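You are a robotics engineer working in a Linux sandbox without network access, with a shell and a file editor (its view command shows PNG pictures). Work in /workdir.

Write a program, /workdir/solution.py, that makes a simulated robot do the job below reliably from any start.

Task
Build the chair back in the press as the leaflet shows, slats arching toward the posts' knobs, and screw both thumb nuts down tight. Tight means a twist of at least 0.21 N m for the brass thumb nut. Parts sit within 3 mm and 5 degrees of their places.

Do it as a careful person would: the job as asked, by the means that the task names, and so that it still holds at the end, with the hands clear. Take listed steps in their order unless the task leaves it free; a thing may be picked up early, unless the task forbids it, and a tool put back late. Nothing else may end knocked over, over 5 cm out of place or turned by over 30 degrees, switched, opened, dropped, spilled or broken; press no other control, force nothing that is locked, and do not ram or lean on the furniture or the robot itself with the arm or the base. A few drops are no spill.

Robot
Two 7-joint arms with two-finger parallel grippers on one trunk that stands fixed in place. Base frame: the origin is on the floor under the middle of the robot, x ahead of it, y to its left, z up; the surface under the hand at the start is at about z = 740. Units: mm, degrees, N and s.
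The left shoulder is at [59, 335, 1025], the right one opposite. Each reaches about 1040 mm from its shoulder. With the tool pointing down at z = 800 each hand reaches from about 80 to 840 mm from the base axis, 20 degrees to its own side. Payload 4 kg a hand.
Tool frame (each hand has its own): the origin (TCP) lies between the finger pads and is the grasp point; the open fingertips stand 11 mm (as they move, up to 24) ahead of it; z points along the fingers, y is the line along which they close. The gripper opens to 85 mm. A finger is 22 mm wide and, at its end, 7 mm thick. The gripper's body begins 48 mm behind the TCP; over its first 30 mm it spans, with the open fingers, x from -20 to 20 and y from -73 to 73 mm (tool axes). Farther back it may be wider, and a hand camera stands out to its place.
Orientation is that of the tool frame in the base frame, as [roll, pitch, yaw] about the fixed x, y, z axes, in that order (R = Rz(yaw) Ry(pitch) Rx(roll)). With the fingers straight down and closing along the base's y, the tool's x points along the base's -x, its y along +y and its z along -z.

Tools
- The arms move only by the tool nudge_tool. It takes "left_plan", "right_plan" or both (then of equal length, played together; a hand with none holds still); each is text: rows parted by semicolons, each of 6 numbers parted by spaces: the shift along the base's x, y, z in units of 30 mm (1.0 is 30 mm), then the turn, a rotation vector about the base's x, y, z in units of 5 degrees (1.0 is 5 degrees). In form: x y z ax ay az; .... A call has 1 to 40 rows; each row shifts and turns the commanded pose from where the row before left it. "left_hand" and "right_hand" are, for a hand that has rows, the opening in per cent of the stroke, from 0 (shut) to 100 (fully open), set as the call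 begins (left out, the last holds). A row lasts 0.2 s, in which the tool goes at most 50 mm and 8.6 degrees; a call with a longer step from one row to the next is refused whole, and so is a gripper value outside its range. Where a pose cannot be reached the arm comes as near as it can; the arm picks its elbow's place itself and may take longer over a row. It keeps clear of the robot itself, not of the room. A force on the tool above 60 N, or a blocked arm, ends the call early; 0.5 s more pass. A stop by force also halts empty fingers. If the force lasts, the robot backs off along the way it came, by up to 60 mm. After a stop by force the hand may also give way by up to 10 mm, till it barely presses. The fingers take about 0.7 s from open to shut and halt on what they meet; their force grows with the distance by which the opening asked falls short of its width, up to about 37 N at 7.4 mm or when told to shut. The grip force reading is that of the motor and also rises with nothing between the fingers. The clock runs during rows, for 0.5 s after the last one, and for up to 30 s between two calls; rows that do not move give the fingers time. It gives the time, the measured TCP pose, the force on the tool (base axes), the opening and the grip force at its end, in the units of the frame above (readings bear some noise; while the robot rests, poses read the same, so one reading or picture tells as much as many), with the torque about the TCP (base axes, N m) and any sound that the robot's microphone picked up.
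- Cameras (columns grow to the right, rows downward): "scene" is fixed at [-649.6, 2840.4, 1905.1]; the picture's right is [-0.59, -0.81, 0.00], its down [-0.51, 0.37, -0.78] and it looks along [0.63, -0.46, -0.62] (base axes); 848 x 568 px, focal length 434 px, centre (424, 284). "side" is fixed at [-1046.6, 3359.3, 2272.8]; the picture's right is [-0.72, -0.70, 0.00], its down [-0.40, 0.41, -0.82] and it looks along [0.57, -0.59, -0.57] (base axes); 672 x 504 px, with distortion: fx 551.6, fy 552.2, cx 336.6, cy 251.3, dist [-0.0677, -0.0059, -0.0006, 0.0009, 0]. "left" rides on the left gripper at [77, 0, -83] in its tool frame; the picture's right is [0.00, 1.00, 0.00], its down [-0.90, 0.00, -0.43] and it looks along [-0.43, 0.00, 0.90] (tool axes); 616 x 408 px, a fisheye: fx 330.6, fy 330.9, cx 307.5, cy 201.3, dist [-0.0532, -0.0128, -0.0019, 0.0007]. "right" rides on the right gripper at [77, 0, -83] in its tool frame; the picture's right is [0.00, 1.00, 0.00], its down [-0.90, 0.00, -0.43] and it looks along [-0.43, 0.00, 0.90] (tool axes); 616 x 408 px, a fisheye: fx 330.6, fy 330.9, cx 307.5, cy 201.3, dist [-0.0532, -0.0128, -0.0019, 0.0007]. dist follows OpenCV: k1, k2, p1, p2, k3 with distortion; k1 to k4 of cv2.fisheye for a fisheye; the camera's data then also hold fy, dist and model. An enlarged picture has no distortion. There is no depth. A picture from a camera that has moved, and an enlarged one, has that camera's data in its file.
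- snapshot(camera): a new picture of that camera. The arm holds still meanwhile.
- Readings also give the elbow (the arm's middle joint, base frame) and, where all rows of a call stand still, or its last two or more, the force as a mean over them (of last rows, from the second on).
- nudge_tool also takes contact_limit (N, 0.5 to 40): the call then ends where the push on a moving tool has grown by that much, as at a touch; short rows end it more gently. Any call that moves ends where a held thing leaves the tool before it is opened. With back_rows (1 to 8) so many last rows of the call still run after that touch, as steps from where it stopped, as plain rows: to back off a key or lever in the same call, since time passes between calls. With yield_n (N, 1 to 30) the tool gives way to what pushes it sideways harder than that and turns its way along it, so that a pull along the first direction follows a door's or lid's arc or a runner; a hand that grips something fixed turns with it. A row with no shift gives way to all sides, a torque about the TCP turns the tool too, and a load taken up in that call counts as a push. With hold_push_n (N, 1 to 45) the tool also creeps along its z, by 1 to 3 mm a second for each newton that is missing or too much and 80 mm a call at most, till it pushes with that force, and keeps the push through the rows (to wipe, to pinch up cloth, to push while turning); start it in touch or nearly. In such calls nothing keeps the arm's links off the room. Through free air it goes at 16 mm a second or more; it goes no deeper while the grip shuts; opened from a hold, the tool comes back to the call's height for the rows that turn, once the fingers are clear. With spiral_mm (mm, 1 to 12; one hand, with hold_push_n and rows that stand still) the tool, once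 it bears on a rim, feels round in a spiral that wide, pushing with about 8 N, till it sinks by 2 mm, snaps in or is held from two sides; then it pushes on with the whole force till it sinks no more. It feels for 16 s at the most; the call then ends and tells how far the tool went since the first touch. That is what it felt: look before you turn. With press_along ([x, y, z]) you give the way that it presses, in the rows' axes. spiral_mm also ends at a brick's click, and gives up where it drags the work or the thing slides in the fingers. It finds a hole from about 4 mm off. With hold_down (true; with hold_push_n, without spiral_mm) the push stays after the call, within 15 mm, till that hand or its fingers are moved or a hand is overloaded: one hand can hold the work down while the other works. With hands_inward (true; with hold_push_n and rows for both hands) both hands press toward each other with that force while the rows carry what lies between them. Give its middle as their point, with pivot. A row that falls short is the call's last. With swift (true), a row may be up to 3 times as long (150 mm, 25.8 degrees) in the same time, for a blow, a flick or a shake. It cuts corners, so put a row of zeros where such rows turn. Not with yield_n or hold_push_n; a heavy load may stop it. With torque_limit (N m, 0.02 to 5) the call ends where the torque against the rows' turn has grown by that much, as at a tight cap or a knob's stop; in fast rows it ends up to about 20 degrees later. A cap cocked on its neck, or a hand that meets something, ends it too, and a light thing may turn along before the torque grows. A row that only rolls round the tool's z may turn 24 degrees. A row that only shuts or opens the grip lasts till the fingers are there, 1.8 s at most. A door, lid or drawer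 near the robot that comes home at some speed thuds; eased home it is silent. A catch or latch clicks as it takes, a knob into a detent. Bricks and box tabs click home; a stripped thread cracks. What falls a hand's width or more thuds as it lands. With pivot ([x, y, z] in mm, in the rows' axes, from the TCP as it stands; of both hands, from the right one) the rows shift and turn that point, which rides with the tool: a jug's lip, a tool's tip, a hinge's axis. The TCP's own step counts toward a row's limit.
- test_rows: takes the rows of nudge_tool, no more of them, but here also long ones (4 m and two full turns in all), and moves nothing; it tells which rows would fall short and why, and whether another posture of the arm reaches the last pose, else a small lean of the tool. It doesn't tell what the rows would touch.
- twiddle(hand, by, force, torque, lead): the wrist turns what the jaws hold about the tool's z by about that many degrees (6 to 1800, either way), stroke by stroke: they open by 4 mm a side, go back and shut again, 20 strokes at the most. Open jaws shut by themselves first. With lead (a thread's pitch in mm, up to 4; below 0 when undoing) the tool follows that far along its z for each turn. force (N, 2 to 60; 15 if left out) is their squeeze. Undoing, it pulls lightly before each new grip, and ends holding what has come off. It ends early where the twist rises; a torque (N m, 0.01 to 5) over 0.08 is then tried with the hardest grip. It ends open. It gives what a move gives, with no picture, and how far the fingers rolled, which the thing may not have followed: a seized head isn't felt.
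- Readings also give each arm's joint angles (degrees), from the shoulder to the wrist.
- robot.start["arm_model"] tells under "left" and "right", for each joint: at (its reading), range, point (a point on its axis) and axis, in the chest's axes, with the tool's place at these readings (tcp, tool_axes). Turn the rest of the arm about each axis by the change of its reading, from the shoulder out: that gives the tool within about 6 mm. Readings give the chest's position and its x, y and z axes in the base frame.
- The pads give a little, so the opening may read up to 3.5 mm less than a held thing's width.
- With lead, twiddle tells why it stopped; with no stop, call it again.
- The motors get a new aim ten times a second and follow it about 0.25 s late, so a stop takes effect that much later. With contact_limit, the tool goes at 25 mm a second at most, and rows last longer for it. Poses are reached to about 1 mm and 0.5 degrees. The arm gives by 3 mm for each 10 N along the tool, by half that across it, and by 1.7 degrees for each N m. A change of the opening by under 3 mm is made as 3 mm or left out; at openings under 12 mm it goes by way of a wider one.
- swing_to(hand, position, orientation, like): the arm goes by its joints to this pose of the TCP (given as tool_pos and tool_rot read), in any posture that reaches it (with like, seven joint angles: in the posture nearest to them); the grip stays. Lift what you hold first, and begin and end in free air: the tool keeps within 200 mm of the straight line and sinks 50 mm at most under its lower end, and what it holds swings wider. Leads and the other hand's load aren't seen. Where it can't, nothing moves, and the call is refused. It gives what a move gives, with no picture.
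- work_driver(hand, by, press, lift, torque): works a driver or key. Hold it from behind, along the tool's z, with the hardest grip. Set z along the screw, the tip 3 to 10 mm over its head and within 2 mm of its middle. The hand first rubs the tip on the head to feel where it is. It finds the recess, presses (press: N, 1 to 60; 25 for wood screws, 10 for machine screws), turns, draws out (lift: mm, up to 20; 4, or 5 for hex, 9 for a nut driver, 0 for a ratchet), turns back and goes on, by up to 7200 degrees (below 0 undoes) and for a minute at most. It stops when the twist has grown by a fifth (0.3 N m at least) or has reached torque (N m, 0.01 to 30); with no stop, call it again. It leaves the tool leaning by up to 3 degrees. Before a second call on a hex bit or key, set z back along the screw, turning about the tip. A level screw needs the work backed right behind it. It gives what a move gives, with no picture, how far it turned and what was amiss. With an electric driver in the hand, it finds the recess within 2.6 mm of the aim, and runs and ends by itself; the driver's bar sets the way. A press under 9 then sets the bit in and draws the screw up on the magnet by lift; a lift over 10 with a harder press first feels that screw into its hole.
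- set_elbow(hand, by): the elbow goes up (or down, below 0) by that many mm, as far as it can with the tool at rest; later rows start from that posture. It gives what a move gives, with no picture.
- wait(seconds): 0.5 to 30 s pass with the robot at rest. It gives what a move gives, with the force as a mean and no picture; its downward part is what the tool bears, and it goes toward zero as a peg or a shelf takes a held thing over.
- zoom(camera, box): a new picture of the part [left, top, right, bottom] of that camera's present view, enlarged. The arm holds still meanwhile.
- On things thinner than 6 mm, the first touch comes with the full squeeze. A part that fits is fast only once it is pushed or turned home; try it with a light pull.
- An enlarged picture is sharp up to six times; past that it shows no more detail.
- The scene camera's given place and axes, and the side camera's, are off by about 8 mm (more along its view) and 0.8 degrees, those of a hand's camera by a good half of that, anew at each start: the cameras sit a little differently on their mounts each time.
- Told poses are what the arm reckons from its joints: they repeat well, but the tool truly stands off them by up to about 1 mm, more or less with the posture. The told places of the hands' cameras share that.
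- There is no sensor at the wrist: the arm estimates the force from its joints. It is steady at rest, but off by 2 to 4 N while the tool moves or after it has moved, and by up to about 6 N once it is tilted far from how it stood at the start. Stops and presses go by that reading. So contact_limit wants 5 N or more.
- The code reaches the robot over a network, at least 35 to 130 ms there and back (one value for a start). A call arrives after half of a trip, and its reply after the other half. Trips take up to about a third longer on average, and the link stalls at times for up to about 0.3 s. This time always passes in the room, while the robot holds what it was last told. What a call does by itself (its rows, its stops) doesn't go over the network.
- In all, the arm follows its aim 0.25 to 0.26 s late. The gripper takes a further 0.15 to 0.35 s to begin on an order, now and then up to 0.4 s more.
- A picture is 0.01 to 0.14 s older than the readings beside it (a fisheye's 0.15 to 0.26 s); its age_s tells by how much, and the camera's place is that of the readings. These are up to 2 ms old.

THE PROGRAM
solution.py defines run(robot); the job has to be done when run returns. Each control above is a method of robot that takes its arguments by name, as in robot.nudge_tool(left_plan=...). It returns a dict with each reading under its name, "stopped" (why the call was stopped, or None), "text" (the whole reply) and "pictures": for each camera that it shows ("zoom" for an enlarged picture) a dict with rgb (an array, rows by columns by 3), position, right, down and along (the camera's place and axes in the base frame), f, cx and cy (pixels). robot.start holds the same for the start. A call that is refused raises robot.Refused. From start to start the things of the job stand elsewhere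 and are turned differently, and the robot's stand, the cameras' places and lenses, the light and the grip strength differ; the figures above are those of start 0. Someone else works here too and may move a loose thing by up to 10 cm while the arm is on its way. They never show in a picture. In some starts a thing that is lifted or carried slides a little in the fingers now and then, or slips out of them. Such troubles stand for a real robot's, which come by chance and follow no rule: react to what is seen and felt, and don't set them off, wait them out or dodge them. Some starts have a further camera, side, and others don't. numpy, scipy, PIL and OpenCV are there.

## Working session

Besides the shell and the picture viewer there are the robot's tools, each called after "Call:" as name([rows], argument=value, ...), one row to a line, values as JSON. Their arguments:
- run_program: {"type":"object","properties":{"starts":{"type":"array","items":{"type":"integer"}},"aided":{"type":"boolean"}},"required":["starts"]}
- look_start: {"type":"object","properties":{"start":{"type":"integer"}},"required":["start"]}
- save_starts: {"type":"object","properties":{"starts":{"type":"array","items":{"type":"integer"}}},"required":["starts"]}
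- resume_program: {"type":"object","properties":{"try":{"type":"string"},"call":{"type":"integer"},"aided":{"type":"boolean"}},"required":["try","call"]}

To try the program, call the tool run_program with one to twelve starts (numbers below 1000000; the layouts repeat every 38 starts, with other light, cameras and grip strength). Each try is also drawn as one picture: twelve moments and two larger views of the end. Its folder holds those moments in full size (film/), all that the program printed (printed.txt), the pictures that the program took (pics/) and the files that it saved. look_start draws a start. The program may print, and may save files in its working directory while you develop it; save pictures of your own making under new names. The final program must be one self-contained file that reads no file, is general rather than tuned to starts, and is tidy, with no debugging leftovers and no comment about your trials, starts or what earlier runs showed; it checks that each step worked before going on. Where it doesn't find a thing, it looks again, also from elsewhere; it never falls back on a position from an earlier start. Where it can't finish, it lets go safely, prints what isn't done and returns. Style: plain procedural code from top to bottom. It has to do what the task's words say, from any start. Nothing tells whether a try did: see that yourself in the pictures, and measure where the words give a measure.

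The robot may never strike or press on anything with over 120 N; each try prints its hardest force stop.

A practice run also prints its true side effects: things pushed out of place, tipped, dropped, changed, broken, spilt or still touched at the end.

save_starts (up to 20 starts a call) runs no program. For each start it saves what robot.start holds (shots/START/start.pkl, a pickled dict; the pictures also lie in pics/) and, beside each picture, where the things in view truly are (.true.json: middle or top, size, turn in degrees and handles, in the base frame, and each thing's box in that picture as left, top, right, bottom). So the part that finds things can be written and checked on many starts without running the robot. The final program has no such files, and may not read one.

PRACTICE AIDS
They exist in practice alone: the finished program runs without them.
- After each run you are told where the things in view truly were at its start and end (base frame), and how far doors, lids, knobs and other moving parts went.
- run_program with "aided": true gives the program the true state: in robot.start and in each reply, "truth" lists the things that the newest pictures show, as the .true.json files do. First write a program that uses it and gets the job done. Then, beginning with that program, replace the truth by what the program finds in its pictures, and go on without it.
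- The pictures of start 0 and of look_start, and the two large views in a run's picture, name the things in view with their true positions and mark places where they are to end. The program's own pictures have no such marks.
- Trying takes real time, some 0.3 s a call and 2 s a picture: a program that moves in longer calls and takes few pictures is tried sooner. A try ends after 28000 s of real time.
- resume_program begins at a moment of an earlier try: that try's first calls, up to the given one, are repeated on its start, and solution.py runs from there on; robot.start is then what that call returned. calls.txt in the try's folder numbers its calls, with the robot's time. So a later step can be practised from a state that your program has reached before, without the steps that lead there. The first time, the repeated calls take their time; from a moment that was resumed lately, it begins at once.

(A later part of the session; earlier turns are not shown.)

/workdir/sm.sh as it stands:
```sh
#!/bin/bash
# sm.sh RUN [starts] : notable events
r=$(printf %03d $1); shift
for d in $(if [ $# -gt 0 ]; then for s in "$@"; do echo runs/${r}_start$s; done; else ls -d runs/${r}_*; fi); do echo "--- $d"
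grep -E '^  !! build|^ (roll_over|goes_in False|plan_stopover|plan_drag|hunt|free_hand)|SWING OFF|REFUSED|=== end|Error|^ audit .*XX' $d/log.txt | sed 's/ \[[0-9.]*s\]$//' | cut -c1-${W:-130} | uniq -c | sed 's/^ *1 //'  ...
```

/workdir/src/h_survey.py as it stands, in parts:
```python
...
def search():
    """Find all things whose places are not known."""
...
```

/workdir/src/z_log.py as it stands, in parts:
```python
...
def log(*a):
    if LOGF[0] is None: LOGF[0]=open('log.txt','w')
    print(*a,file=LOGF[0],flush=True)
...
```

Call:
run_program(starts=[76,78,79,81,82,83,85,86,87,88,89,91], aided=true)

```text
start 76: the program ran to its end; ended at 1257 s after 744 calls; force stops 0; side effects: none; picture: runs/044_start76/film.png
truly, at the start (base frame, mm): ash chair post middle [361.0, -34.0, 754.0], turned -92.0 degrees; ash chair post middle [419.0, 93.0, 754.0], turned -89.0 degrees; short oak rung middle [450.0, 453.0, 818.0], turned -90.0 degrees; short oak rung middle [505.0, 454.0, 818.0], turned -90.0 degrees; short oak rung middle [560.0, 454.0, 818.0], turned -90.0 degrees; arched cherry slat middle [451.0, 382.0, 818.0], turned -90.0 degrees; arched cherry slat middle [506.0, 382.0, 818.0], turned -90.0 degrees; arched cherry slat middle [561.0, 382.0, 818.0], turned -90.0 degrees; walnut saddle block middle [436.0, -351.0, 752.0], turned -29.0 degrees; walnut saddle block middle [341.0, -377.0, 752.0], turned -174.0 degrees; press bar middle [521.0, 27.0, 750.0], turned -88.0 degrees; steel washer middle [621.0, -319.0, 756.0], turned -107.0 degrees; steel washer middle [601.0, -386.0, 756.0], turned -107.0 degrees; brass thumb nut middle [357.0, -292.0, 747.0], turned -87.0 degrees; brass thumb nut middle [414.0, -417.0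, 747.0], turned -67.0 degrees
truly, at the end (base frame, mm): ash chair post middle [603.0, 3.0, 782.0], turned -90.0 degrees; ash chair post middle [604.0, 3.0, 920.0], turned -90.0 degrees; short oak rung middle [604.0, 170.0, 851.0], turned -151.0 degrees; short oak rung middle [603.0, 110.0, 851.0], turned -150.0 degrees; short oak rung middle [604.0, 50.0, 851.0], turned -150.0 degrees; arched cherry slat middle [604.0, -21.0, 851.0], turned -90.0 degrees; arched cherry slat middle [604.0, -81.0, 851.0], turned -90.0 degrees; arched cherry slat middle [604.0, -141.0, 850.0], turned -90.0 degrees; walnut saddle block middle [604.0, 140.0, 934.0], turned -90.0 degrees; walnut saddle block middle [604.0, -105.0, 933.0], turned 90.0 degrees; press bar middle [604.0, 10.0, 955.0], turned -90.0 degrees; steel washer middle [604.0, 250.0, 967.0], turned -165.0 degrees; steel washer middle [603.0, -231.0, 966.0], turned -53.0 degrees; brass thumb nut middle [603.0, 250.0, 976.0], turned -52.0 degrees; brass thumb nut middle [603.0, -230.0, 975.0], turned -163.0 degrees
The chair back is in the press and both thumb nuts are tight.

start 78: the program ran to its end; ended at 1348 s after 841 calls; force stops 0; side effects: none; picture: runs/044_start78/film.png
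truly, at the start (base frame, mm): ash chair post middle [465.0, -40.0, 754.0], turned 95.0 degrees; ash chair post middle [573.0, -22.0, 754.0], turned -89.0 degrees; short oak rung middle [454.0, 404.0, 818.0], turned -93.0 degrees; short oak rung middle [509.0, 401.0, 818.0], turned -93.0 degrees; short oak rung middle [564.0, 398.0, 818.0], turned -93.0 degrees; arched cherry slat middle [450.0, 332.0, 818.0], turned -93.0 degrees; arched cherry slat middle [505.0, 329.0, 818.0], turned -93.0 degrees; arched cherry slat middle [560.0, 326.0, 818.0], turned -93.0 degrees; walnut saddle block middle [416.0, -373.0, 752.0], turned 2.0 degrees; walnut saddle block middle [472.0, -301.0, 752.0], turned -94.0 degrees; press bar middle [634.0, 12.0, 750.0], turned -91.0 degrees; steel washer middle [670.0, -331.0, 756.0], turned -102.0 degrees; steel washer middle [656.0, -400.0, 756.0], turned -102.0 degrees; brass thumb nut middle [503.0, -415.0, 747.0], turned 46.0 degrees; brass thumb nut middle [569.0, -384.0, 747.0], turned -174.0 degrees; parts block middle [507.0, 368.0, 751.0], turned -93.0 degrees
truly, at the end (base frame, mm): ash chair post middle [703.0, 3.0, 782.0], turned -90.0 degrees; ash chair post middle [703.0, 2.0, 920.0], turned -90.0 degrees; short oak rung middle [703.0, 170.0, 851.0], turned -105.0 degrees; short oak rung middle [703.0, 110.0, 851.0], turned -135.0 degrees; short oak rung middle [703.0, 50.0, 851.0], turned -120.0 degrees; arched cherry slat middle [703.0, -81.0, 851.0], turned -90.0 degrees; arched cherry slat middle [703.0, -21.0, 851.0], turned -90.0 degrees; arched cherry slat middle [703.0, -141.0, 850.0], turned -90.0 degrees; walnut saddle block middle [703.0, 140.0, 934.0], turned 90.0 degrees; walnut saddle block middle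 [704.0, -105.0, 933.0], turned 90.0 degrees; press bar middle [703.0, 10.0, 955.0], turned -90.0 degrees; steel washer middle [704.0, -230.0, 966.0], turned -82.0 degrees; steel washer middle [704.0, 250.0, 967.0], turned 7.0 degrees; brass thumb nut middle [703.0, -230.0, 975.0], turned -108.0 degrees; brass thumb nut middle [703.0, 250.0, 976.0], turned 13.0 degrees
The chair back is in the press and both thumb nuts are tight.

start 79: the program ran to its end; ended at 1288 s after 818 calls; force stops 0; side effects: none; picture: runs/044_start79/film.png
truly, at the start (base frame, mm): ash chair post middle [454.0, 49.0, 754.0], turned -96.0 degrees; ash chair post middle [523.0, -13.0, 754.0], turned -91.0 degrees; short oak rung middle [462.0, 393.0, 818.0], turned -68.0 degrees; short oak rung middle [513.0, 413.0, 818.0], turned -68.0 degrees; short oak rung middle [564.0, 434.0, 818.0], turned -68.0 degrees; arched cherry slat middle [489.0, 326.0, 818.0], turned -68.0 degrees; arched cherry slat middle [540.0, 347.0, 818.0], turned -68.0 degrees; arched cherry slat middle [591.0, 367.0, 818.0], turned -68.0 degrees; walnut saddle block middle [503.0, -277.0, 752.0], turned -51.0 degrees; walnut saddle block middle [501.0, -353.0, 752.0], turned 95.0 degrees; press bar middle [579.0, -18.0, 750.0], turned -90.0 degrees; steel washer middle [658.0, -326.0, 756.0], turned -95.0 degrees; steel washer middle [652.0, -395.0, 756.0], turned -95.0 degrees; brass thumb nut middle [730.0, -393.0, 747.0], turned 175.0 degrees; brass thumb nut middle [577.0, -347.0, 747.0], turned -102.0 degrees; parts block middle [525.0, 383.0, 751.0], turned -68.0 degrees
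truly, at the end (base frame, mm): ash chair post middle [703.0, 3.0, 782.0], turned -90.0 degrees; ash chair post middle [703.0, 2.0, 919.0], turned -90.0 degrees; short oak rung middle [703.0, 169.0, 851.0], turned -117.0 degrees; short oak rung middle [703.0, 109.0, 851.0], turned -120.0 degrees; short oak rung middle [703.0, 49.0, 851.0], turned -105.0 degrees; arched cherry slat middle [703.0, -142.0, 850.0], turned -90.0 degrees; arched cherry slat middle [703.0, -21.0, 851.0], turned -90.0 degrees; arched cherry slat middle [703.0, -82.0, 850.0], turned -90.0 degrees; walnut saddle block middle [703.0, 139.0, 934.0], turned -89.0 degrees; walnut saddle block middle [703.0, -106.0, 933.0], turned -90.0 degrees; press bar middle [704.0, 10.0, 955.0], turned -90.0 degrees; steel washer middle [703.0, 250.0, 967.0], turned -112.0 degrees; steel washer middle [703.0, -231.0, 966.0], turned -53.0 degrees; brass thumb nut middle [703.0, -230.0, 975.0], turned -4.0 degrees; brass thumb nut middle [703.0, 250.0, 976.0], turned -90.0 degrees
The chair back is in the press and both thumb nuts are tight.

start 81: the program ran to its end; ended at 1363 s after 838 calls; force stops 0; side effects: none; picture: runs/044_start81/film.png
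truly, at the start (base frame, mm): ash chair post middle [468.0, -48.0, 754.0], turned -91.0 degrees; ash chair post middle [528.0, -47.0, 754.0], turned -90.0 degrees; short oak rung middle [628.0, 336.0, 818.0], turned -88.0 degrees; short oak rung middle [683.0, 337.0, 818.0], turned -88.0 degrees; short oak rung middle [738.0, 339.0, 818.0], turned -88.0 degrees; arched cherry slat middle [630.0, 264.0, 818.0], turned -88.0 degrees; arched cherry slat middle [685.0, 266.0, 818.0], turned -88.0 degrees; arched cherry slat middle [740.0, 267.0, 818.0], turned -88.0 degrees; walnut saddle block middle [542.0, -360.0, 752.0], turned 77.0 degrees; walnut saddle block middle [466.0, -348.0, 752.0], turned 120.0 degrees; press bar middle [573.0, -42.0, 750.0], turned -90.0 degrees; steel washer middle [665.0, -384.0, 756.0], turned -73.0 degrees; steel washer middle [685.0, -451.0, 756.0], turned -73.0 degrees; brass thumb nut middle [640.0, -6.0, 747.0], turned -25.0 degrees; brass thumb nut middle [777.0, -457.0, 747.0], turned -102.0 degrees
truly, at the end (base frame, mm): ash chair post middle [703.0, -47.0, 782.0], turned -90.0 degrees; ash chair post middle [704.0, -47.0, 919.0], turned -90.0 degrees; short oak rung middle [703.0, 120.0, 851.0], turned -120.0 degrees; short oak rung middle [703.0, 60.0, 851.0], turned -104.0 degrees; short oak rung middle [703.0, 0.0, 851.0], turned -120.0 degrees; arched cherry slat middle [703.0, -71.0, 851.0], turned -90.0 degrees; arched cherry slat middle [703.0, -131.0, 850.0], turned -90.0 degrees; arched cherry slat middle [703.0, -191.0, 850.0], turned -90.0 degrees; walnut saddle block middle [704.0, -155.0, 933.0], turned 90.0 degrees; walnut saddle block middle [704.0, 90.0, 934.0], turned -90.0 degrees; press bar middle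 [703.0, -40.0, 955.0], turned -90.0 degrees; steel washer middle [704.0, 200.0, 967.0], turned -23.0 degrees; steel washer middle [704.0, -281.0, 966.0], turned -67.0 degrees; brass thumb nut middle [703.0, 200.0, 976.0], turned -30.0 degrees; brass thumb nut middle [703.0, -280.0, 975.0], turned 85.0 degrees
The chair back is in the press and both thumb nuts are tight.

start 82: the program ran to its end; ended at 1296 s after 779 calls; force stops 0; side effects: none; picture: runs/044_start82/film.png
truly, at the start (base frame, mm): ash chair post middle [398.0, -19.0, 754.0], turned -85.0 degrees; ash chair post middle [488.0, -65.0, 754.0], turned -94.0 degrees; short oak rung middle [497.0, 346.0, 818.0], turned -69.0 degrees; short oak rung middle [549.0, 366.0, 818.0], turned -69.0 degrees; short oak rung middle [600.0, 385.0, 818.0], turned -69.0 degrees; arched cherry slat middle [523.0, 279.0, 818.0], turned -69.0 degrees; arched cherry slat middle [575.0, 298.0, 818.0], turned -69.0 degrees; arched cherry slat middle [626.0, 318.0, 818.0], turned -69.0 degrees; walnut saddle block middle [361.0, -285.0, 752.0], turned -178.0 degrees; walnut saddle block middle [404.0, -417.0, 752.0], turned 169.0 degrees; press bar middle [564.0, -45.0, 750.0], turned -92.0 degrees; steel washer middle [601.0, -362.0, 756.0], turned -88.0 degrees; steel washer middle [604.0, -432.0, 756.0], turned -88.0 degrees; brass thumb nut middle [427.0, -319.0, 747.0], turned 143.0 degrees; brass thumb nut middle [498.0, -391.0, 747.0], turned -171.0 degrees; parts block middle [561.0, 335.0, 751.0], turned -69.0 degrees
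truly, at the end (base frame, mm): ash chair post middle [653.0, -47.0, 782.0], turned -90.0 degrees; ash chair post middle [653.0, -47.0, 920.0], turned -90.0 degrees; short oak rung middle [653.0, 120.0, 851.0], turned -90.0 degrees; short oak rung middle [653.0, 60.0, 851.0], turned -90.0 degrees; short oak rung middle [653.0, 0.0, 851.0], turned -105.0 degrees; arched cherry slat middle [653.0, -191.0, 850.0], turned -90.0 degrees; arched cherry slat middle [653.0, -71.0, 851.0], turned -90.0 degrees; arched cherry slat middle [653.0, -131.0, 850.0], turned -90.0 degrees; walnut saddle block middle [653.0, -155.0, 933.0], turned 90.0 degrees; walnut saddle block middle [653.0, 91.0, 934.0], turned -90.0 degrees; press bar middle [654.0, -40.0, 955.0], turned -90.0 degrees; steel washer middle [654.0, 200.0, 967.0], turned -22.0 degrees; steel washer middle [653.0, -280.0, 966.0], turned -81.0 degrees; brass thumb nut middle [653.0, 200.0, 976.0], turned -128.0 degrees; brass thumb nut middle [653.0, -280.0, 975.0], turned 45.0 degrees
The chair back is in the press and both thumb nuts are tight.

start 83: the program ran to its end; ended at 400 s after 262 calls; force stops 0; side effects: none; picture: runs/044_start83/film.png
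truly, at the start (base frame, mm): ash chair post middle [513.0, -23.0, 754.0], turned -89.0 degrees; ash chair post middle [583.0, -66.0, 754.0], turned -85.0 degrees; short oak rung middle [635.0, 447.0, 818.0], turned -99.0 degrees; short oak rung middle [689.0, 438.0, 818.0], turned -99.0 degrees; short oak rung middle [743.0, 430.0, 818.0], turned -99.0 degrees; arched cherry slat middle [623.0, 376.0, 818.0], turned -99.0 degrees; arched cherry slat middle [677.0, 367.0, 818.0], turned -99.0 degrees; arched cherry slat middle [732.0, 359.0, 818.0], turned -99.0 degrees; walnut saddle block middle [646.0, -318.0, 752.0], turned 59.0 degrees; walnut saddle block middle [554.0, -320.0, 752.0], turned 115.0 degrees; press bar middle [670.0, -4.0, 750.0], turned -90.0 degrees; steel washer middle [753.0, -310.0, 756.0], turned -88.0 degrees; steel washer middle [756.0, -380.0, 756.0], turned -88.0 degrees; brass thumb nut middle [462.0, -127.0, 747.0], turned 89.0 degrees; brass thumb nut middle [826.0, -294.0, 747.0], turned -55.0 degrees
truly, at the end (base frame, mm): ash chair post middle [753.0, 3.0, 782.0], turned -90.0 degrees; ash chair post middle [583.0, -66.0, 754.0], turned -85.0 degrees; short oak rung middle [753.0, 169.0, 851.0], turned -135.0 degrees; short oak rung middle [753.0, 109.0, 851.0], turned -150.0 degrees; short oak rung middle [753.0, 49.0, 851.0], turned -150.0 degrees; arched cherry slat middle [690.0, 364.0, 765.0], turned -97.0 degrees; arched cherry slat middle [753.0, -82.0, 851.0], turned -90.0 degrees; arched cherry slat middle [753.0, -142.0, 851.0], turned -90.0 degrees; walnut saddle block middle [646.0, -318.0, 752.0], turned 59.0 degrees; walnut saddle block middle [554.0, -320.0, 752.0], turned 115.0 degrees; press bar middle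 [670.0, -4.0, 750.0], turned -90.0 degrees; steel washer middle [753.0, -310.0, 756.0], turned -88.0 degrees; steel washer middle [756.0, -380.0, 756.0], turned -88.0 degrees; brass thumb nut middle [462.0, -127.0, 747.0], turned 89.0 degrees; brass thumb nut middle [826.0, -294.0, 747.0], turned -55.0 degrees
Not done: the slats, the upper post, the saddles, the bar, the washers, the thumb nuts, tightening the nuts (found no way to take a slat to its place).

start 85: the program ran to its end; ended at 1272 s after 816 calls; force stops 0; side effects: none; picture: runs/044_start85/film.png
truly, at the start (base frame, mm): ash chair post middle [376.0, -82.0, 754.0], turned -91.0 degrees; ash chair post middle [480.0, 5.0, 754.0], turned -80.0 degrees; short oak rung middle [546.0, 347.0, 818.0], turned -84.0 degrees; short oak rung middle [601.0, 352.0, 818.0], turned -84.0 degrees; short oak rung middle [656.0, 358.0, 818.0], turned -84.0 degrees; arched cherry slat middle [553.0, 275.0, 818.0], turned -84.0 degrees; arched cherry slat middle [608.0, 281.0, 818.0], turned -84.0 degrees; arched cherry slat middle [663.0, 286.0, 818.0], turned -84.0 degrees; walnut saddle block middle [471.0, -295.0, 752.0], turned 105.0 degrees; walnut saddle block middle [384.0, -367.0, 752.0], turned 162.0 degrees; press bar middle [575.0, -28.0, 750.0], turned -89.0 degrees; steel washer middle [624.0, -373.0, 756.0], turned -83.0 degrees; steel washer middle [633.0, -443.0, 756.0], turned -83.0 degrees; brass thumb nut middle [474.0, -451.0, 747.0], turned 38.0 degrees; brass thumb nut middle [539.0, -368.0, 747.0], turned 130.0 degrees; parts block middle [604.0, 319.0, 751.0], turned -84.0 degrees
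truly, at the end (base frame, mm): ash chair post middle [653.0, -47.0, 782.0], turned -90.0 degrees; ash chair post middle [653.0, -48.0, 919.0], turned -90.0 degrees; short oak rung middle [653.0, 119.0, 851.0], turned -105.0 degrees; short oak rung middle [653.0, -1.0, 851.0], turned -105.0 degrees; short oak rung middle [653.0, 59.0, 851.0], turned -136.0 degrees; arched cherry slat middle [653.0, -72.0, 851.0], turned -90.0 degrees; arched cherry slat middle [653.0, -132.0, 850.0], turned -90.0 degrees; arched cherry slat middle [653.0, -192.0, 850.0], turned -90.0 degrees; walnut saddle block middle [653.0, 90.0, 934.0], turned -90.0 degrees; walnut saddle block middle [653.0, -155.0, 933.0], turned -91.0 degrees; press bar middle [654.0, -40.0, 955.0], turned -90.0 degrees; steel washer middle [654.0, 199.0, 967.0], turned -46.0 degrees; steel washer middle [653.0, -280.0, 966.0], turned -84.0 degrees; brass thumb nut middle [653.0, -280.0, 975.0], turned -114.0 degrees; brass thumb nut middle [653.0, 200.0, 976.0], turned -65.0 degrees
The chair back is in the press and both thumb nuts are tight.

start 86: the program ran to its end; ended at 1434 s after 915 calls; force stops 0; side effects: none; picture: runs/044_start86/film.png
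truly, at the start (base frame, mm): ash chair post middle [390.0, 56.0, 754.0], turned 91.0 degrees; ash chair post middle [486.0, 24.0, 754.0], turned -90.0 degrees; short oak rung middle [415.0, 392.0, 818.0], turned -73.0 degrees; short oak rung middle [468.0, 408.0, 818.0], turned -73.0 degrees; short oak rung middle [521.0, 424.0, 818.0], turned -73.0 degrees; arched cherry slat middle [436.0, 323.0, 818.0], turned -73.0 degrees; arched cherry slat middle [489.0, 339.0, 818.0], turned -73.0 degrees; arched cherry slat middle [541.0, 355.0, 818.0], turned -73.0 degrees; walnut saddle block middle [402.0, -233.0, 752.0], turned -53.0 degrees; walnut saddle block middle [442.0, -307.0, 752.0], turned 34.0 degrees; press bar middle [564.0, -21.0, 750.0], turned -96.0 degrees; steel washer middle [558.0, -326.0, 756.0], turned -81.0 degrees; steel washer middle [569.0, -395.0, 756.0], turned -81.0 degrees; brass thumb nut middle [682.0, -307.0, 747.0], turned -85.0 degrees; brass thumb nut middle [476.0, -380.0, 747.0], turned 108.0 degrees; parts block middle [478.0, 376.0, 751.0], turned -73.0 degrees
truly, at the end (base frame, mm): ash chair post middle [653.0, 3.0, 782.0], turned -90.0 degrees; ash chair post middle [654.0, 3.0, 920.0], turned -90.0 degrees; short oak rung middle [653.0, 170.0, 851.0], turned -105.0 degrees; short oak rung middle [653.0, 110.0, 851.0], turned -105.0 degrees; short oak rung middle [653.0, 50.0, 851.0], turned -120.0 degrees; arched cherry slat middle [653.0, -21.0, 851.0], turned -90.0 degrees; arched cherry slat middle [653.0, -81.0, 850.0], turned -90.0 degrees; arched cherry slat middle [653.0, -141.0, 850.0], turned -90.0 degrees; walnut saddle block middle [653.0, 138.0, 934.0], turned -90.0 degrees; walnut saddle block middle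 [654.0, -105.0, 933.0], turned 90.0 degrees; press bar middle [654.0, 10.0, 955.0], turned -90.0 degrees; steel washer middle [654.0, 250.0, 967.0], turned -105.0 degrees; brass thumb nut middle [653.0, -230.0, 975.0], turned 24.0 degrees; brass thumb nut middle [653.0, 250.0, 976.0], turned -129.0 degrees
The chair back is in the press and both thumb nuts are tight.

start 87: the program ran to its end; ended at 1315 s after 854 calls; force stops 0; side effects: none; picture: runs/044_start87/film.png
truly, at the start (base frame, mm): ash chair post middle [530.0, 37.0, 754.0], turned -89.0 degrees; ash chair post middle [611.0, 39.0, 754.0], turned -90.0 degrees; short oak rung middle [568.0, 411.0, 818.0], turned -84.0 degrees; short oak rung middle [622.0, 417.0, 818.0], turned -84.0 degrees; short oak rung middle [677.0, 423.0, 818.0], turned -84.0 degrees; arched cherry slat middle [575.0, 339.0, 818.0], turned -84.0 degrees; arched cherry slat middle [630.0, 345.0, 818.0], turned -84.0 degrees; arched cherry slat middle [685.0, 351.0, 818.0], turned -84.0 degrees; walnut saddle block middle [531.0, -281.0, 752.0], turned -147.0 degrees; walnut saddle block middle [538.0, -389.0, 752.0], turned 56.0 degrees; press bar middle [672.0, -22.0, 750.0], turned -89.0 degrees; steel washer middle [708.0, -332.0, 756.0], turned -78.0 degrees; steel washer middle [722.0, -400.0, 756.0], turned -78.0 degrees; brass thumb nut middle [611.0, -256.0, 747.0], turned 91.0 degrees; brass thumb nut middle [464.0, -88.0, 747.0], turned 77.0 degrees; parts block middle [626.0, 384.0, 751.0], turned -84.0 degrees
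truly, at the end (base frame, mm): ash chair post middle [753.0, 3.0, 782.0], turned -90.0 degrees; ash chair post middle [753.0, 3.0, 920.0], turned -90.0 degrees; short oak rung middle [753.0, 170.0, 851.0], turned -135.0 degrees; short oak rung middle [753.0, 110.0, 851.0], turned -134.0 degrees; short oak rung middle [753.0, 50.0, 851.0], turned -120.0 degrees; arched cherry slat middle [753.0, -21.0, 851.0], turned -90.0 degrees; arched cherry slat middle [753.0, -81.0, 850.0], turned -90.0 degrees; arched cherry slat middle [753.0, -141.0, 850.0], turned -90.0 degrees; walnut saddle block middle [753.0, 140.0, 934.0], turned -90.0 degrees; walnut saddle block middle [753.0, -105.0, 933.0], turned 90.0 degrees; press bar middle [754.0, 10.0, 955.0], turned -90.0 degrees; steel washer middle [753.0, 250.0, 967.0], turned -98.0 degrees; steel washer middle [753.0, -230.0, 966.0], turned -54.0 degrees; brass thumb nut middle [753.0, -230.0, 975.0], turned -74.0 degrees; brass thumb nut middle [753.0, 250.0, 976.0], turned -112.0 degrees
The chair back is in the press and both thumb nuts are tight.

start 88: the program ran to its end; ended at 2173 s after 1532 calls; force stops 0; side effects: none; picture: runs/044_start88/film.png
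truly, at the start (base frame, mm): ash chair post middle [399.0, -7.0, 754.0], turned 97.0 degrees; ash chair post middle [486.0, -4.0, 754.0], turned -91.0 degrees; short oak rung middle [502.0, 395.0, 818.0], turned -83.0 degrees; short oak rung middle [557.0, 402.0, 818.0], turned -83.0 degrees; short oak rung middle [611.0, 409.0, 818.0], turned -83.0 degrees; arched cherry slat middle [511.0, 324.0, 818.0], turned -83.0 degrees; arched cherry slat middle [566.0, 331.0, 818.0], turned -83.0 degrees; arched cherry slat middle [621.0, 338.0, 818.0], turned -83.0 degrees; walnut saddle block middle [479.0, -268.0, 752.0], turned -25.0 degrees; walnut saddle block middle [450.0, -369.0, 752.0], turned 75.0 degrees; press bar middle [573.0, -8.0, 750.0], turned -95.0 degrees; steel washer middle [616.0, -354.0, 756.0], turned -81.0 degrees; steel washer middle [626.0, -423.0, 756.0], turned -81.0 degrees; brass thumb nut middle [704.0, -402.0, 747.0], turned 91.0 degrees; brass thumb nut middle [539.0, -414.0, 747.0], turned 160.0 degrees; parts block middle [561.0, 369.0, 751.0], turned -83.0 degrees
truly, at the end (base frame, mm): ash chair post middle [653.0, -48.0, 782.0], turned -90.0 degrees; ash chair post middle [653.0, -48.0, 920.0], turned -90.0 degrees; short oak rung middle [653.0, 119.0, 851.0], turned -120.0 degrees; short oak rung middle [653.0, 59.0, 851.0], turned -135.0 degrees; short oak rung middle [653.0, -1.0, 851.0], turned -135.0 degrees; arched cherry slat middle [653.0, -72.0, 851.0], turned -90.0 degrees; arched cherry slat middle [653.0, -132.0, 851.0], turned -90.0 degrees; arched cherry slat middle [653.0, -192.0, 850.0], turned -90.0 degrees; walnut saddle block middle [653.0, 89.0, 934.0], turned 90.0 degrees; walnut saddle block middle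 [653.0, -155.0, 933.0], turned -90.0 degrees; press bar middle [654.0, -40.0, 955.0], turned -90.0 degrees; steel washer middle [654.0, -281.0, 966.0], turned -84.0 degrees; steel washer middle [654.0, 200.0, 967.0], turned -21.0 degrees; brass thumb nut middle [653.0, -280.0, 975.0], turned -72.0 degrees; brass thumb nut middle [653.0, 200.0, 976.0], turned -54.0 degrees
The chair back is in the press and both thumb nuts are tight.

start 89: the program ran to its end; ended at 3508 s after 3492 calls; force stops 0; side effects: none; picture: runs/044_start89/film.png
truly, at the start (base frame, mm): ash chair post middle [353.0, -40.0, 754.0], turned 83.0 degrees; ash chair post middle [432.0, -39.0, 754.0], turned -90.0 degrees; short oak rung middle [519.0, 355.0, 818.0], turned -73.0 degrees; short oak rung middle [572.0, 371.0, 818.0], turned -73.0 degrees; short oak rung middle [624.0, 387.0, 818.0], turned -73.0 degrees; arched cherry slat middle [540.0, 286.0, 818.0], turned -73.0 degrees; arched cherry slat middle [593.0, 302.0, 818.0], turned -73.0 degrees; arched cherry slat middle [645.0, 318.0, 818.0], turned -73.0 degrees; walnut saddle block middle [375.0, -372.0, 752.0], turned -166.0 degrees; walnut saddle block middle [475.0, -390.0, 752.0], turned -133.0 degrees; press bar middle [511.0, -22.0, 750.0], turned 84.0 degrees; steel washer middle [558.0, -375.0, 756.0], turned -90.0 degrees; steel washer middle [558.0, -445.0, 756.0], turned -90.0 degrees; brass thumb nut middle [377.0, -438.0, 747.0], turned -151.0 degrees; brass thumb nut middle [628.0, -411.0, 747.0], turned 66.0 degrees
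truly, at the end (base frame, mm): ash chair post middle [353.0, -40.0, 754.0], turned 83.0 degrees; ash chair post middle [432.0, -39.0, 754.0], turned -90.0 degrees; short oak rung middle [519.0, 355.0, 818.0], turned -73.0 degrees; short oak rung middle [572.0, 371.0, 818.0], turned -73.0 degrees; short oak rung middle [624.0, 387.0, 818.0], turned -73.0 degrees; arched cherry slat middle [540.0, 286.0, 818.0], turned -73.0 degrees; arched cherry slat middle [593.0, 302.0, 818.0], turned -73.0 degrees; arched cherry slat middle [645.0, 318.0, 818.0], turned -73.0 degrees; walnut saddle block middle [375.0, -372.0, 752.0], turned -166.0 degrees; walnut saddle block middle [475.0, -390.0, 752.0], turned -133.0 degrees; press bar middle [511.0, -22.0, 750.0], turned 84.0 degrees; steel washer middle [558.0, -375.0, 756.0], turned -90.0 degrees; steel washer middle [558.0, -445.0, 756.0], turned -90.0 degrees; brass thumb nut middle [377.0, -438.0, 747.0], turned -151.0 degrees; brass thumb nut middle [628.0, -411.0, 747.0], turned 66.0 degrees
Not done: the lower post, the rungs, the slats, the upper post, the saddles, the bar, the washers, the thumb nuts, tightening the nuts (did not find a bar).

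start 91: the program ran to its end; ended at 1592 s after 1028 calls; force stops 0; side effects: none; picture: runs/044_start91/film.png
truly, at the start (base frame, mm): ash chair post middle [504.0, -17.0, 754.0], turned 89.0 degrees; ash chair post middle [571.0, -143.0, 754.0], turned -96.0 degrees; short oak rung middle [544.0, 398.0, 818.0], turned -111.0 degrees; short oak rung middle [595.0, 378.0, 818.0], turned -111.0 degrees; short oak rung middle [647.0, 358.0, 818.0], turned -111.0 degrees; arched cherry slat middle [518.0, 331.0, 818.0], turned -111.0 degrees; arched cherry slat middle [569.0, 311.0, 818.0], turned -111.0 degrees; arched cherry slat middle [621.0, 291.0, 818.0], turned -111.0 degrees; walnut saddle block middle [553.0, -462.0, 752.0], turned -57.0 degrees; walnut saddle block middle [476.0, -441.0, 752.0], turned -114.0 degrees; press bar middle [642.0, -41.0, 750.0], turned -90.0 degrees; steel washer middle [707.0, -346.0, 756.0], turned -100.0 degrees; steel washer middle [695.0, -415.0, 756.0], turned -100.0 degrees; brass thumb nut middle [800.0, -324.0, 747.0], turned 142.0 degrees; brass thumb nut middle [585.0, -399.0, 747.0], turned 97.0 degrees; parts block middle [584.0, 347.0, 751.0], turned -111.0 degrees
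truly, at the end (base frame, mm): ash chair post middle [753.0, -47.0, 782.0], turned -90.0 degrees; ash chair post middle [753.0, -47.0, 920.0], turned -90.0 degrees; short oak rung middle [753.0, 120.0, 851.0], turned -165.0 degrees; short oak rung middle [753.0, 60.0, 851.0], turned -179.0 degrees; short oak rung middle [753.0, 0.0, 851.0], turned -120.0 degrees; arched cherry slat middle [753.0, -71.0, 851.0], turned -90.0 degrees; arched cherry slat middle [753.0, -131.0, 850.0], turned -90.0 degrees; arched cherry slat middle [753.0, -191.0, 850.0], turned -90.0 degrees; walnut saddle block middle [753.0, 89.0, 934.0], turned 90.0 degrees; walnut saddle block middle [754.0, -156.0, 933.0], turned -91.0 degrees; press bar middle [753.0, -40.0, 955.0], turned -90.0 degrees; steel washer middle [754.0, 199.0, 967.0], turned -9.0 degrees; steel washer middle [754.0, -280.0, 966.0], turned -50.0 degrees; brass thumb nut middle [753.0, 200.0, 976.0], turned -161.0 degrees; brass thumb nut middle [753.0, -280.0, 975.0], turned 89.0 degrees
The chair back is in the press and both thumb nuts are tight.
```

```bash
cd /workdir; N=14 ./sm.sh 44; grep -E 'recognise bar|calibrate \(|recognise post' runs/044_start89/log.txt | cut -c1-180 | head -24
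```

```text
--- runs/044_start76
   REFUSED swing_to it found no way there; nothing moved {'position': [177.0, 139.0, 1259.0], 'like': [14.0, -21.0, -44.0, 82.0, 1
  SWING OFF left [ 14. -21. -44.  82.  10. 102. 139.] [-10. -11. -24.  99.   6.  73.  74.]
      2  goes_in False
=== end clock 1257 real 1809
--- runs/044_start78
   REFUSED swing_to it found no way there; nothing moved {'position': [734.0, 9.0, 856.0], 'like': [21.0, 69.0, 25.0, 33.0, -54.0,
  SWING OFF right [ 21.  69.  25.  33. -54.  78. -92.] [ 24.  34.  28.  32.  -2.  85. -50.]
   REFUSED swing_to it found no way there; nothing moved {'position': [734.0, 9.0, 856.0], 'like': [21.0, 69.0, 25.0, 33.0, -54.0,
  SWING OFF right [ 21.  69.  25.  33. -54.  78. -92.] [ 24.  34.  28.  32.  -2.  85. -50.]
   REFUSED swing_to it found no way there; nothing moved {'position': [734.0, 9.0, 856.0], 'like': [21.0, 69.0, 25.0, 33.0, -54.0,
  SWING OFF right [ 21.  69.  25.  33. -54.  78. -92.] [ 24.  34.  28.  32.  -2.  85. -50.]
   REFUSED swing_to it found no way there; nothing moved {'position': [734.0, 9.0, 856.0], 'like': [21.0, 69.0, 25.0, 33.0, -54.0,
  SWING OFF right [ 21.  69.  25.  33. -54.  78. -92.] [ 24.  34.  28.  32.  -2.  85. -50.]
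   REFUSED swing_to it found no way there; nothing moved {'position': [734.0, 9.0, 856.0], 'like': [21.0, 69.0, 25.0, 33.0, -54.0,
  SWING OFF right [ 21.  69.  25.  33. -54.  78. -92.] [ 24.  34.  28.  32.  -2.  85. -50.]
   REFUSED swing_to it found no way there; nothing moved {'position': [734.0, 9.0, 856.0], 'like': [21.0, 69.0, 25.0, 33.0, -54.0,
  SWING OFF right [ 21.  69.  25.  33. -54.  78. -92.] [ 24.  34.  28.  32.  -2.  85. -50.]
   REFUSED swing_to it found no way there; nothing moved {'position': [734.0, 9.0, 856.0], 'like': [21.0, 69.0, 25.0, 33.0, -54.0,
  SWING OFF right [ 21.  69.  25.  33. -54.  78. -92.] [ 24.  34.  28.  32.  -2.  85. -50.]
--- runs/044_start79
=== end clock 1288 real 1823
--- runs/044_start81
  !! build raised Trouble('the nut slipped out of the fingers')
 free_hand 
 hunt (639.2 -2.0 746.9 y-84.6 t0.6)
=== end clock 1363 real 1935
--- runs/044_start82
=== end clock 1296 real 1933
--- runs/044_start83
  !! build raised Trouble('stopped (left hand): the held thing left the tool; the commanded pose is now the measured one')
 free_hand 
 hunt (690.3 370.2 765.9 y-97.9 t90.3)
 plan_stopover none
  !! build raised Trouble('found no way to take a slat to its place')
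 plan_stopover none
  !! build raised Trouble('found no way to take a slat to its place')
 plan_stopover none
  !! build raised Trouble('found no way to take a slat to its place')
 plan_stopover none
  !! build raised Trouble('found no way to take a slat to its place')
=== end clock 400 real 680
--- runs/044_start85
  !! build raised Trouble('could not get hold of the saddle')
=== end clock 1272 real 1834
--- runs/044_start86
  !! build raised Trouble('stopped (left hand): the held thing left the tool; the commanded pose is now the measured one')
 free_hand 
 hunt (405.9 34.3 756.3 y-72.1 t135.0)
 roll_over 
  !! build raised Trouble('stopped (right hand): the held thing left the tool; the commanded pose is now the measured one')
 free_hand 
 hunt (494.5 -247.3 752.0 y51.9 t0.0)
=== end clock 1434 real 2158
--- runs/044_start87
=== end clock 1315 real 1954
--- runs/044_start88
  SWING OFF left [-21.  -1.  90.  89. -29. 111. -84.] [-10. -13.  84.  89. -21. 104. -99.]
   REFUSED swing_to it found no way there; nothing moved {'position': [424.0, 50.0, 899.0], 'like': [98.0, 40.0, 47.0, 107.0, 20.0
  SWING OFF right [ 98.  40.  47. 107.  20.  29. -74.] [ 82.  52.  49.  90.   1.  38. -52.]
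   REFUSED swing_to it found no way there; nothing moved {'position': [424.0, 50.0, 899.0], 'like': [98.0, 40.0, 47.0, 107.0, 20.0
  SWING OFF right [ 98.  40.  47. 107.  20.  29. -74.] [ 82.  52.  49.  90.   1.  38. -52.]
   REFUSED swing_to it found no way there; nothing moved {'position': [424.0, 50.0, 899.0], 'like': [98.0, 40.0, 47.0, 107.0, 20.0
  SWING OFF right [ 98.  40.  47. 107.  20.  29. -74.] [ 82.  52.  49.  90.   1.  38. -52.]
   REFUSED swing_to it found no way there; nothing moved {'position': [424.0, 50.0, 899.0], 'like': [98.0, 40.0, 47.0, 107.0, 20.0
  SWING OFF right [ 98.  40.  47. 107.  20.  29. -74.] [ 82.  52.  49.  90.   1.  38. -52.]
   REFUSED swing_to it found no way there; nothing moved {'position': [424.0, 50.0, 899.0], 'like': [98.0, 40.0, 47.0, 107.0, 20.0
  SWING OFF right [ 98.  40.  47. 107.  20.  29. -74.] [ 82.  52.  49.  90.   1.  38. -52.]
  !! build raised Trouble('did not find a post')
 hunt (651.3 -48.7 921.0 y-90.3 t179.8)
  !! build raised Trouble('could not get hold of the saddle')
--- runs/044_start89
   REFUSED swing_to it found no way there; nothing moved {'position': [107.0, 21.0, 963.0], 'like': [71.0, 12.0, -34.0, 116.0, 28.
  SWING OFF left [ 71.  12. -34. 116.  28.  64.  63.] [ 47.  42. -58.  87.  61.  78.  54.]
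   REFUSED swing_to it found no way there; nothing moved {'position': [107.0, 21.0, 963.0], 'like': [71.0, 12.0, -34.0, 116.0, 28.
  SWING OFF left [ 71.  12. -34. 116.  28.  64.  63.] [ 47.  42. -58.  87.  61.  78.  54.]
   REFUSED swing_to it found no way there; nothing moved {'position': [107.0, 21.0, 963.0], 'like': [71.0, 12.0, -34.0, 116.0, 28.
  SWING OFF left [ 71.  12. -34. 116.  28.  64.  63.] [ 47.  42. -58.  87.  61.  78.  54.]
   REFUSED swing_to it found no way there; nothing moved {'position': [107.0, 21.0, 963.0], 'like': [71.0, 12.0, -34.0, 116.0, 28.
  SWING OFF left [ 71.  12. -34. 116.  28.  64.  63.] [ 47.  42. -58.  87.  61.  78.  54.]
   REFUSED swing_to it found no way there; nothing moved {'position': [107.0, 21.0, 963.0], 'like': [71.0, 12.0, -34.0, 116.0, 28.
  SWING OFF left [ 71.  12. -34. 116.  28.  64.  63.] [ 47.  42. -58.  87.  61.  78.  54.]
   REFUSED swing_to it found no way there; nothing moved {'position': [198.0, 35.0, 927.0], 'like': [74.0, 29.0, -33.0, 114.0, 56.
  SWING OFF right [  74.   29.  -33.  114.   56.   71. -129.] [  62.   27.  -25.  113.   56.   66. -123.]
   REFUSED swing_to it found no way there; nothing moved {'position': [198.0, 35.0, 927.0], 'like': [74.0, 29.0, -33.0, 114.0, 56.
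  SWING OFF right [  74.   29.  -33.  114.   56.   71. -129.] [  62.   27.  -25.  113.   56.   66. -123.]
--- runs/044_start91
  !! build raised Trouble('could not get hold of the nut')
  !! build raised Trouble('stopped (right hand): the held thing left the tool; the commanded pose is now the measured one')
 free_hand 
 hunt (522.9 91.4 747.5 y-90.7 t180.0)
 plan_stopover (627.5 50.5 747.5 y150.8 t0.0)
 plan_stopover (525.5 -7.7 755.5 y49.3 t90.0)
=== end clock 1592 real 2265
 calibrate (603.0 -40.9 740.0 y-0.2 t0.0) [ -3.79   1.34 -11.69  -0.42   0.3    0.22] [-3.54  2.63  2.09  0.02  0.33  0.01] [0.4s]
 calibrate (603.0 -40.9 740.0 y-0.2 t0.0) [ -3.79   1.33 -11.69  -0.43   0.3    0.22] [-3.54  2.63  2.09  0.02  0.33  0.01] [0.4s]
  fit13 recognise post 0 l sure 0.11 ev -53 moved [ 2.1 31.   0.   0.   0.  -0.3] -> (522.5 94.4 754.0 y83.4 t0.0)  [0.1s]
  fit14 recognise post 0 l sure 0.37 ev 23 moved [-1.5 -0.4  0.   0.   0.  -0.3] -> (518.9 63.0 754.0 y83.4 t180.0) true post d[ 86.9 102.    0. ] y-90.0 t180 [0.0s]
  fit15 recognise post 0 l sure 0.08 ev -45 moved [ -3.9 -19.3   0.    0.    0.   -0.3] -> (512.8 10.3 754.0 y-96.5 t0.0) true post d[80.8 49.3  0. ] y-90.0 t180 [0.1s]
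  fit16 recognise post 0 l sure 0.46 ev 26 moved [-1.7 -0.4  0.  -0.  -0.  -0.3] -> (515.0 29.2 754.0 y-96.5 t180.0) true post d[83.  68.2  0. ] y-90.0 t180 [0.0s]
  fit19 recognise bar rr sure 0.32 ev -5 moved [0.9 0.5 0.  0.  0.  0.4] -> (433.2 -90.2 750.0 y89.4 t0.0) true bar d[-77.8 -68.2   0. ] y84.0 t0 [0.1s]
  fit20 recognise bar rr sure 0.39 ev 17 moved [-1.5  4.6  0.   0.   0.  -0. ] -> (358.2 11.3 750.0 y83.0 t0.0)  [0.1s]
  fit21 recognise post 1 r sure 0.19 ev 21 moved [ 0.2 -2.1  0.   0.   0.   0.7] -> (432.8 -5.8 754.0 y89.4 t0.0) true post d[ 0.8 33.2  0. ] y-90.0 t180 [0.1s]
  fit22 recognise post 1 r sure 0.43 ev 84 moved [ 0.2 -2.1  0.   0.   0.   0.7] -> (432.8 -5.8 754.0 y89.4 t180.0) true post d[ 0.8 33.2  0. ] y-90.0 t180 [0.1s]
  fit23 recognise post 1 r sure 0.29 ev 53 moved [ 0.6 -2.1  0.   0.   0.   0.6] -> (432.4 -39.9 754.0 y-90.6 t0.0) true post d[ 0.4 -0.9  0. ] y-90.0 t180 [0.1s]
  fit24 recognise post 1 r sure 0.57 ev 116 moved [ 0.6 -2.1  0.   0.   0.   0.6] -> (432.4 -39.9 754.0 y-90.6 t180.0) true post d[ 0.4 -0.9  0. ] y-90.0 t180 [0.1s]
  fit25 recognise bar l sure 0.19 ev 1 moved [ 3.3 -2.1  0.   0.   0.   0.1] -> (360.9 7.1 750.0 y83.1 t0.0)  [0.1s]
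  fit26 recognise bar l sure 0.23 ev 1 moved [  1.3 -12.5   0.    0.    0.    1.4] -> (346.3 -108.2 750.0 y83.4 t0.0)  [0.1s]
  fit31 recognise bar rr sure 0.30 ev 3 moved [ -3.8 -33.9   0.    0.    0.   -0. ] -> (343.5 -127.2 750.0 y83.0 t0.0)  [0.2s]
  fit41 recognise bar l sure 0.17 ev -4 moved [ 0.9 -0.6  0.   0.   0.   0.3] -> (358.4 11.2 750.0 y83.3 t0.0)  [0.1s]
  fit42 recognise bar l sure 0.24 ev -4 moved [ -2.7 -33.    0.    0.    0.    0.5] -> (342.4 -126.2 750.0 y83.5 t0.0)  [0.1s]
  fit43 recognise bar l sure 0.30 ev 7 moved [ -4.9 -34.3   0.    0.    0.   -0.1] -> (340.5 -125.6 750.0 y82.9 t0.0)  [0.1s]
  fit44 recognise bar r sure 0.32 ev -6 moved [0.6 1.1 0.  0.  0.  0.1] -> (357.8 10.3 750.0 y83.1 t0.0)  [0.1s]
  fit45 recognise bar r sure 0.13 ev -15 moved [ -3.9 -13.8   0.    0.    0.    0.1] -> (343.3 -107.1 750.0 y83.1 t0.0)  [0.3s]
  fit46 recognise bar l sure 0.11 ev -16 moved [ 1.3 -5.9  0.   0.   0.   0. ] -> (358.9 5.8 750.0 y83.0 t0.0)  [0.1s]
  fit47 recognise bar l sure 0.17 ev -29 moved [ -0.8 -17.2   0.    0.    0.    1. ] -> (344.2 -112.9 750.0 y83.0 t0.0)  [0.1s]
  fit48 recognise bar l sure 0.23 ev -11 moved [ -7.9 -32.1   0.    0.    0.   -0.3] -> (340.1 -126.0 750.0 y82.7 t0.0)  [0.2s]
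  fit398 recognise bar r sure 0.35 ev 1 moved [-2.   1.5  0.   0.   0.  -0.2] -> (357.7 10.7 750.0 y82.8 t0.0)  [0.1s]
```

```bash
cd /workdir && python3 - <<'E'
import re,glob,numpy as np,collections
rows=collections.defaultdict(list)
for f in sorted(glob.glob('runs/04[2-4]*/log.txt')):
    grp=[]
    for l in list(open(f))+['']:
        m=re.search(r'fit\d+ recognise (\w+)[ \d]* ([lr]+) sure ([\d.]+) ev (-?\d+)',l)
        if grp and (not m or m[1]!=grp[0][0] or len(grp)=={'post':4 if '042' not in f else 2,'rack':2}.get(grp[0][0],1)):
            b=max(grp,key=lambda g:g[2]); rows[b[0]].append(b[1:]); grp=[]
        if m:
            d=re.search(r' d\[([^]]*)\]',l)
            grp.append((m[1],float(m[3]),int(m[4]),round(float(np.linalg.norm([float(v) for v in d[1].split()][:2])),0) if d else -1))
for k in('post','bar','rack','rest'):
    v=rows[k]; print(k,len(v),sorted([x for x in v if x[0]>0.45],key=lambda x:x[1])[:14])
    print('   rejected, ev>40:',[x for x in v if x[0]<=0.45 and x[1]>40][:14])
E
grep -E 'REFUSED' runs/044_start78/log.txt | wc -l; grep -B7 -m1 'REFUSED' runs/044_start78/log.txt | cut -c1-230;  grep -A12 'SWING OFF' runs/044_start78/log.txt | tail -13 | cut -c1-200
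```

```text
post 85 [(0.46, 26, 107.0), (0.53, 52, 1.0), (0.54, 59, 1.0), (0.52, 65, 2.0), (0.56, 79, 0.0), (0.56, 81, 2.0), (0.57, 91, 1.0), (0.47, 93, 0.0), (0.52, 100, 1.0), (0.65, 101, 1.0), (0.58, 102, 1.0), (0.56, 103, 1.0), (0.64, 104, 1.0), (0.67, 109, 0.0)]
   rejected, ev>40: [(0.35, 61, 13.0), (0.39, 65, 47.0), (0.21, 52, 32.0), (0.38, 59, 2.0), (0.38, 49, 42.0), (0.43, 108, 1.0)]
bar 80 [(0.5, 47, 1.0), (0.54, 54, 2.0), (0.54, 57, 1.0), (0.47, 58, 2.0), (0.49, 59, 2.0), (0.47, 61, 2.0), (0.52, 62, 1.0), (0.55, 63, 2.0), (0.55, 69, 2.0), (0.57, 69, 0.0), (0.46, 69, 3.0), (0.51, 70, 1.0), (0.6, 70, 2.0), (0.52, 71, 2.0)]
   rejected, ev>40: [(0.24, 42, -1)]
rack 24 [(0.49, 281, 2.0), (0.57, 367, -1), (0.61, 386, -1), (0.65, 404, -1), (0.63, 404, -1), (0.69, 406, -1), (0.59, 409, -1), (0.67, 417, -1), (0.6, 420, -1), (0.62, 424, -1), (0.63, 424, 1.0), (0.59, 427, -1), (0.71, 446, -1), (0.72, 458, -1)]
   rejected, ev>40: []
rest 32 [(0.46, 65, -1), (0.48, 68, -1), (0.52, 80, -1), (0.52, 95, -1), (0.53, 96, -1), (0.54, 96, -1), (0.52, 97, -1), (0.55, 101, -1), (0.68, 101, 1.0), (0.55, 104, -1), (0.56, 106, -1), (0.57, 109, -1), (0.56, 112, -1), (0.56, 112, -1)]
   rejected, ev>40: []
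15
   #56 58s nudge r [462.3, -23.3, 809.1] [-179.8, 29.9, 94.8] F [-0.8, -0.6, 0.9] T [0.17, -0.22, 0.02] w 44.0 J [49, 55, 0, 69, 21, 77, 36]  
   #57 60s nudge r [465.0, -45.0, 769.4] [-179.8, 29.9, 94.7] F [-1.7, 1.0, 0.9] T [-0.01, -0.31, 0.23] w 44.0 J [48, 57, 0, 74, 22, 70, 35] {'contact_limit': 10} 
   #58 62s nudge r [464.9, -44.9, 769.4] [-179.8, 29.9, 94.8] F [-2.2, 0.2, 1.0] T [0.07, -0.31, 0.21] w 28.0 J [48, 57, 0, 74, 22, 70, 35] {'right_hand': 0.0} 
   #59 63s nudge r [464.4, -45.5, 820.4] [-179.8, 29.8, 94.7] F [-2.8, -0.2, -1.6] T [0.0, -0.57, 0.06] w 28.0 J [47, 53, 0, 73, 21, 75, 36]  
 take  [24.0s]
 route right 2 [0.7s]
   #60 70s swing r [725.3, -252.9, 1247.5] [-164.2, -30.7, -49.6] F [-2.7, 0.8, -1.9] T [-0.06, -0.29, 0.24] w 28.0 J [24, 34, 28, 32, -1, 85, -50]  
   REFUSED swing_to it found no way there; nothing moved {'position': [734.0, 9.0, 856.0], 'like': [21.0, 69.0, 25.0, 33.0, -54.0, 78.0, -92.0], 'orientation': [180.0, 30.0, -90.0]}
  SWING OFF right [ 21.  69.  25.  33. -54.  78. -92.] [ 24.  34.  28.  32.  -2.  85. -50.]
  !! go raised Trouble('found no free way for the post')
  !! put raised Trouble('found no free way for the post')
  !! build raised Trouble('found no free way for the post')
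   #65 84s nudge r [724.7, -253.0, 1290.4] [-163.8, -31.1, -50.3] F [-2.6, 1.4, -4.8] T [-0.17, -0.65, 0.15] w 28.0 J [16, 43, 27, 2, -6, 104, -50]  right hand out of reach, approached as far as the a
 route right 1 [0.0s]
   #66 90s swing r [464.7, -45.3, 820.0] [-180.0, 30.1, 94.4] F [-2.6, 1.5, -2.2] T [-0.17, -0.49, 0.31] w 28.0 J [34, 56, -27, 72, 40, 84, 23]  
   #67 91s nudge r [464.7, -45.8, 819.1] [-179.9, 30.1, 94.9] F [-1.3, 0.6, -1.6] T [0.01, -0.34, 0.25] w 28.0 J [34, 56, -27, 72, 41, 83, 23]  
 go right [13.6s]
   #68 92s nudge r [464.3, -45.5, 789.8] [180.0, 30.1, 94.9] F [-2.0, -1.3, -1.6] T [0.17, -0.54, 0.27] w 28.0 J [35, 59, -26, 73, 41, 80, 22]  
   #69 93s nudge r [464.2, -45.5, 790.6] [-179.9, 30.0, 94.4] F [-0.4, 0.0, -1.9] T [-0.02, -0.27, 0.14] w 28.0 J [35, 59, -26, 73, 41, 81, 22]  
   #70 94s nudge r [464.2, -45.8, 789.4] [-179.9, 30.0, 94.9] F [-1.5, 0.1, -2.4] T [0.01, -0.46, 0.31] w 28.0 J [35, 59, -26, 73, 41, 80, 22]  
   #71 96s nudge r [464.5, -45.5, 769.5] [-179.9, 30.1, 94.9] F [-2.1, -0.5, 1.0] T [0.15, -0.34, 0.16] w 28.0 J [35, 61, -25, 73, 42, 79, 21] {'contact_limit': 6} STOP stopped in row 6 (right hand): 
```

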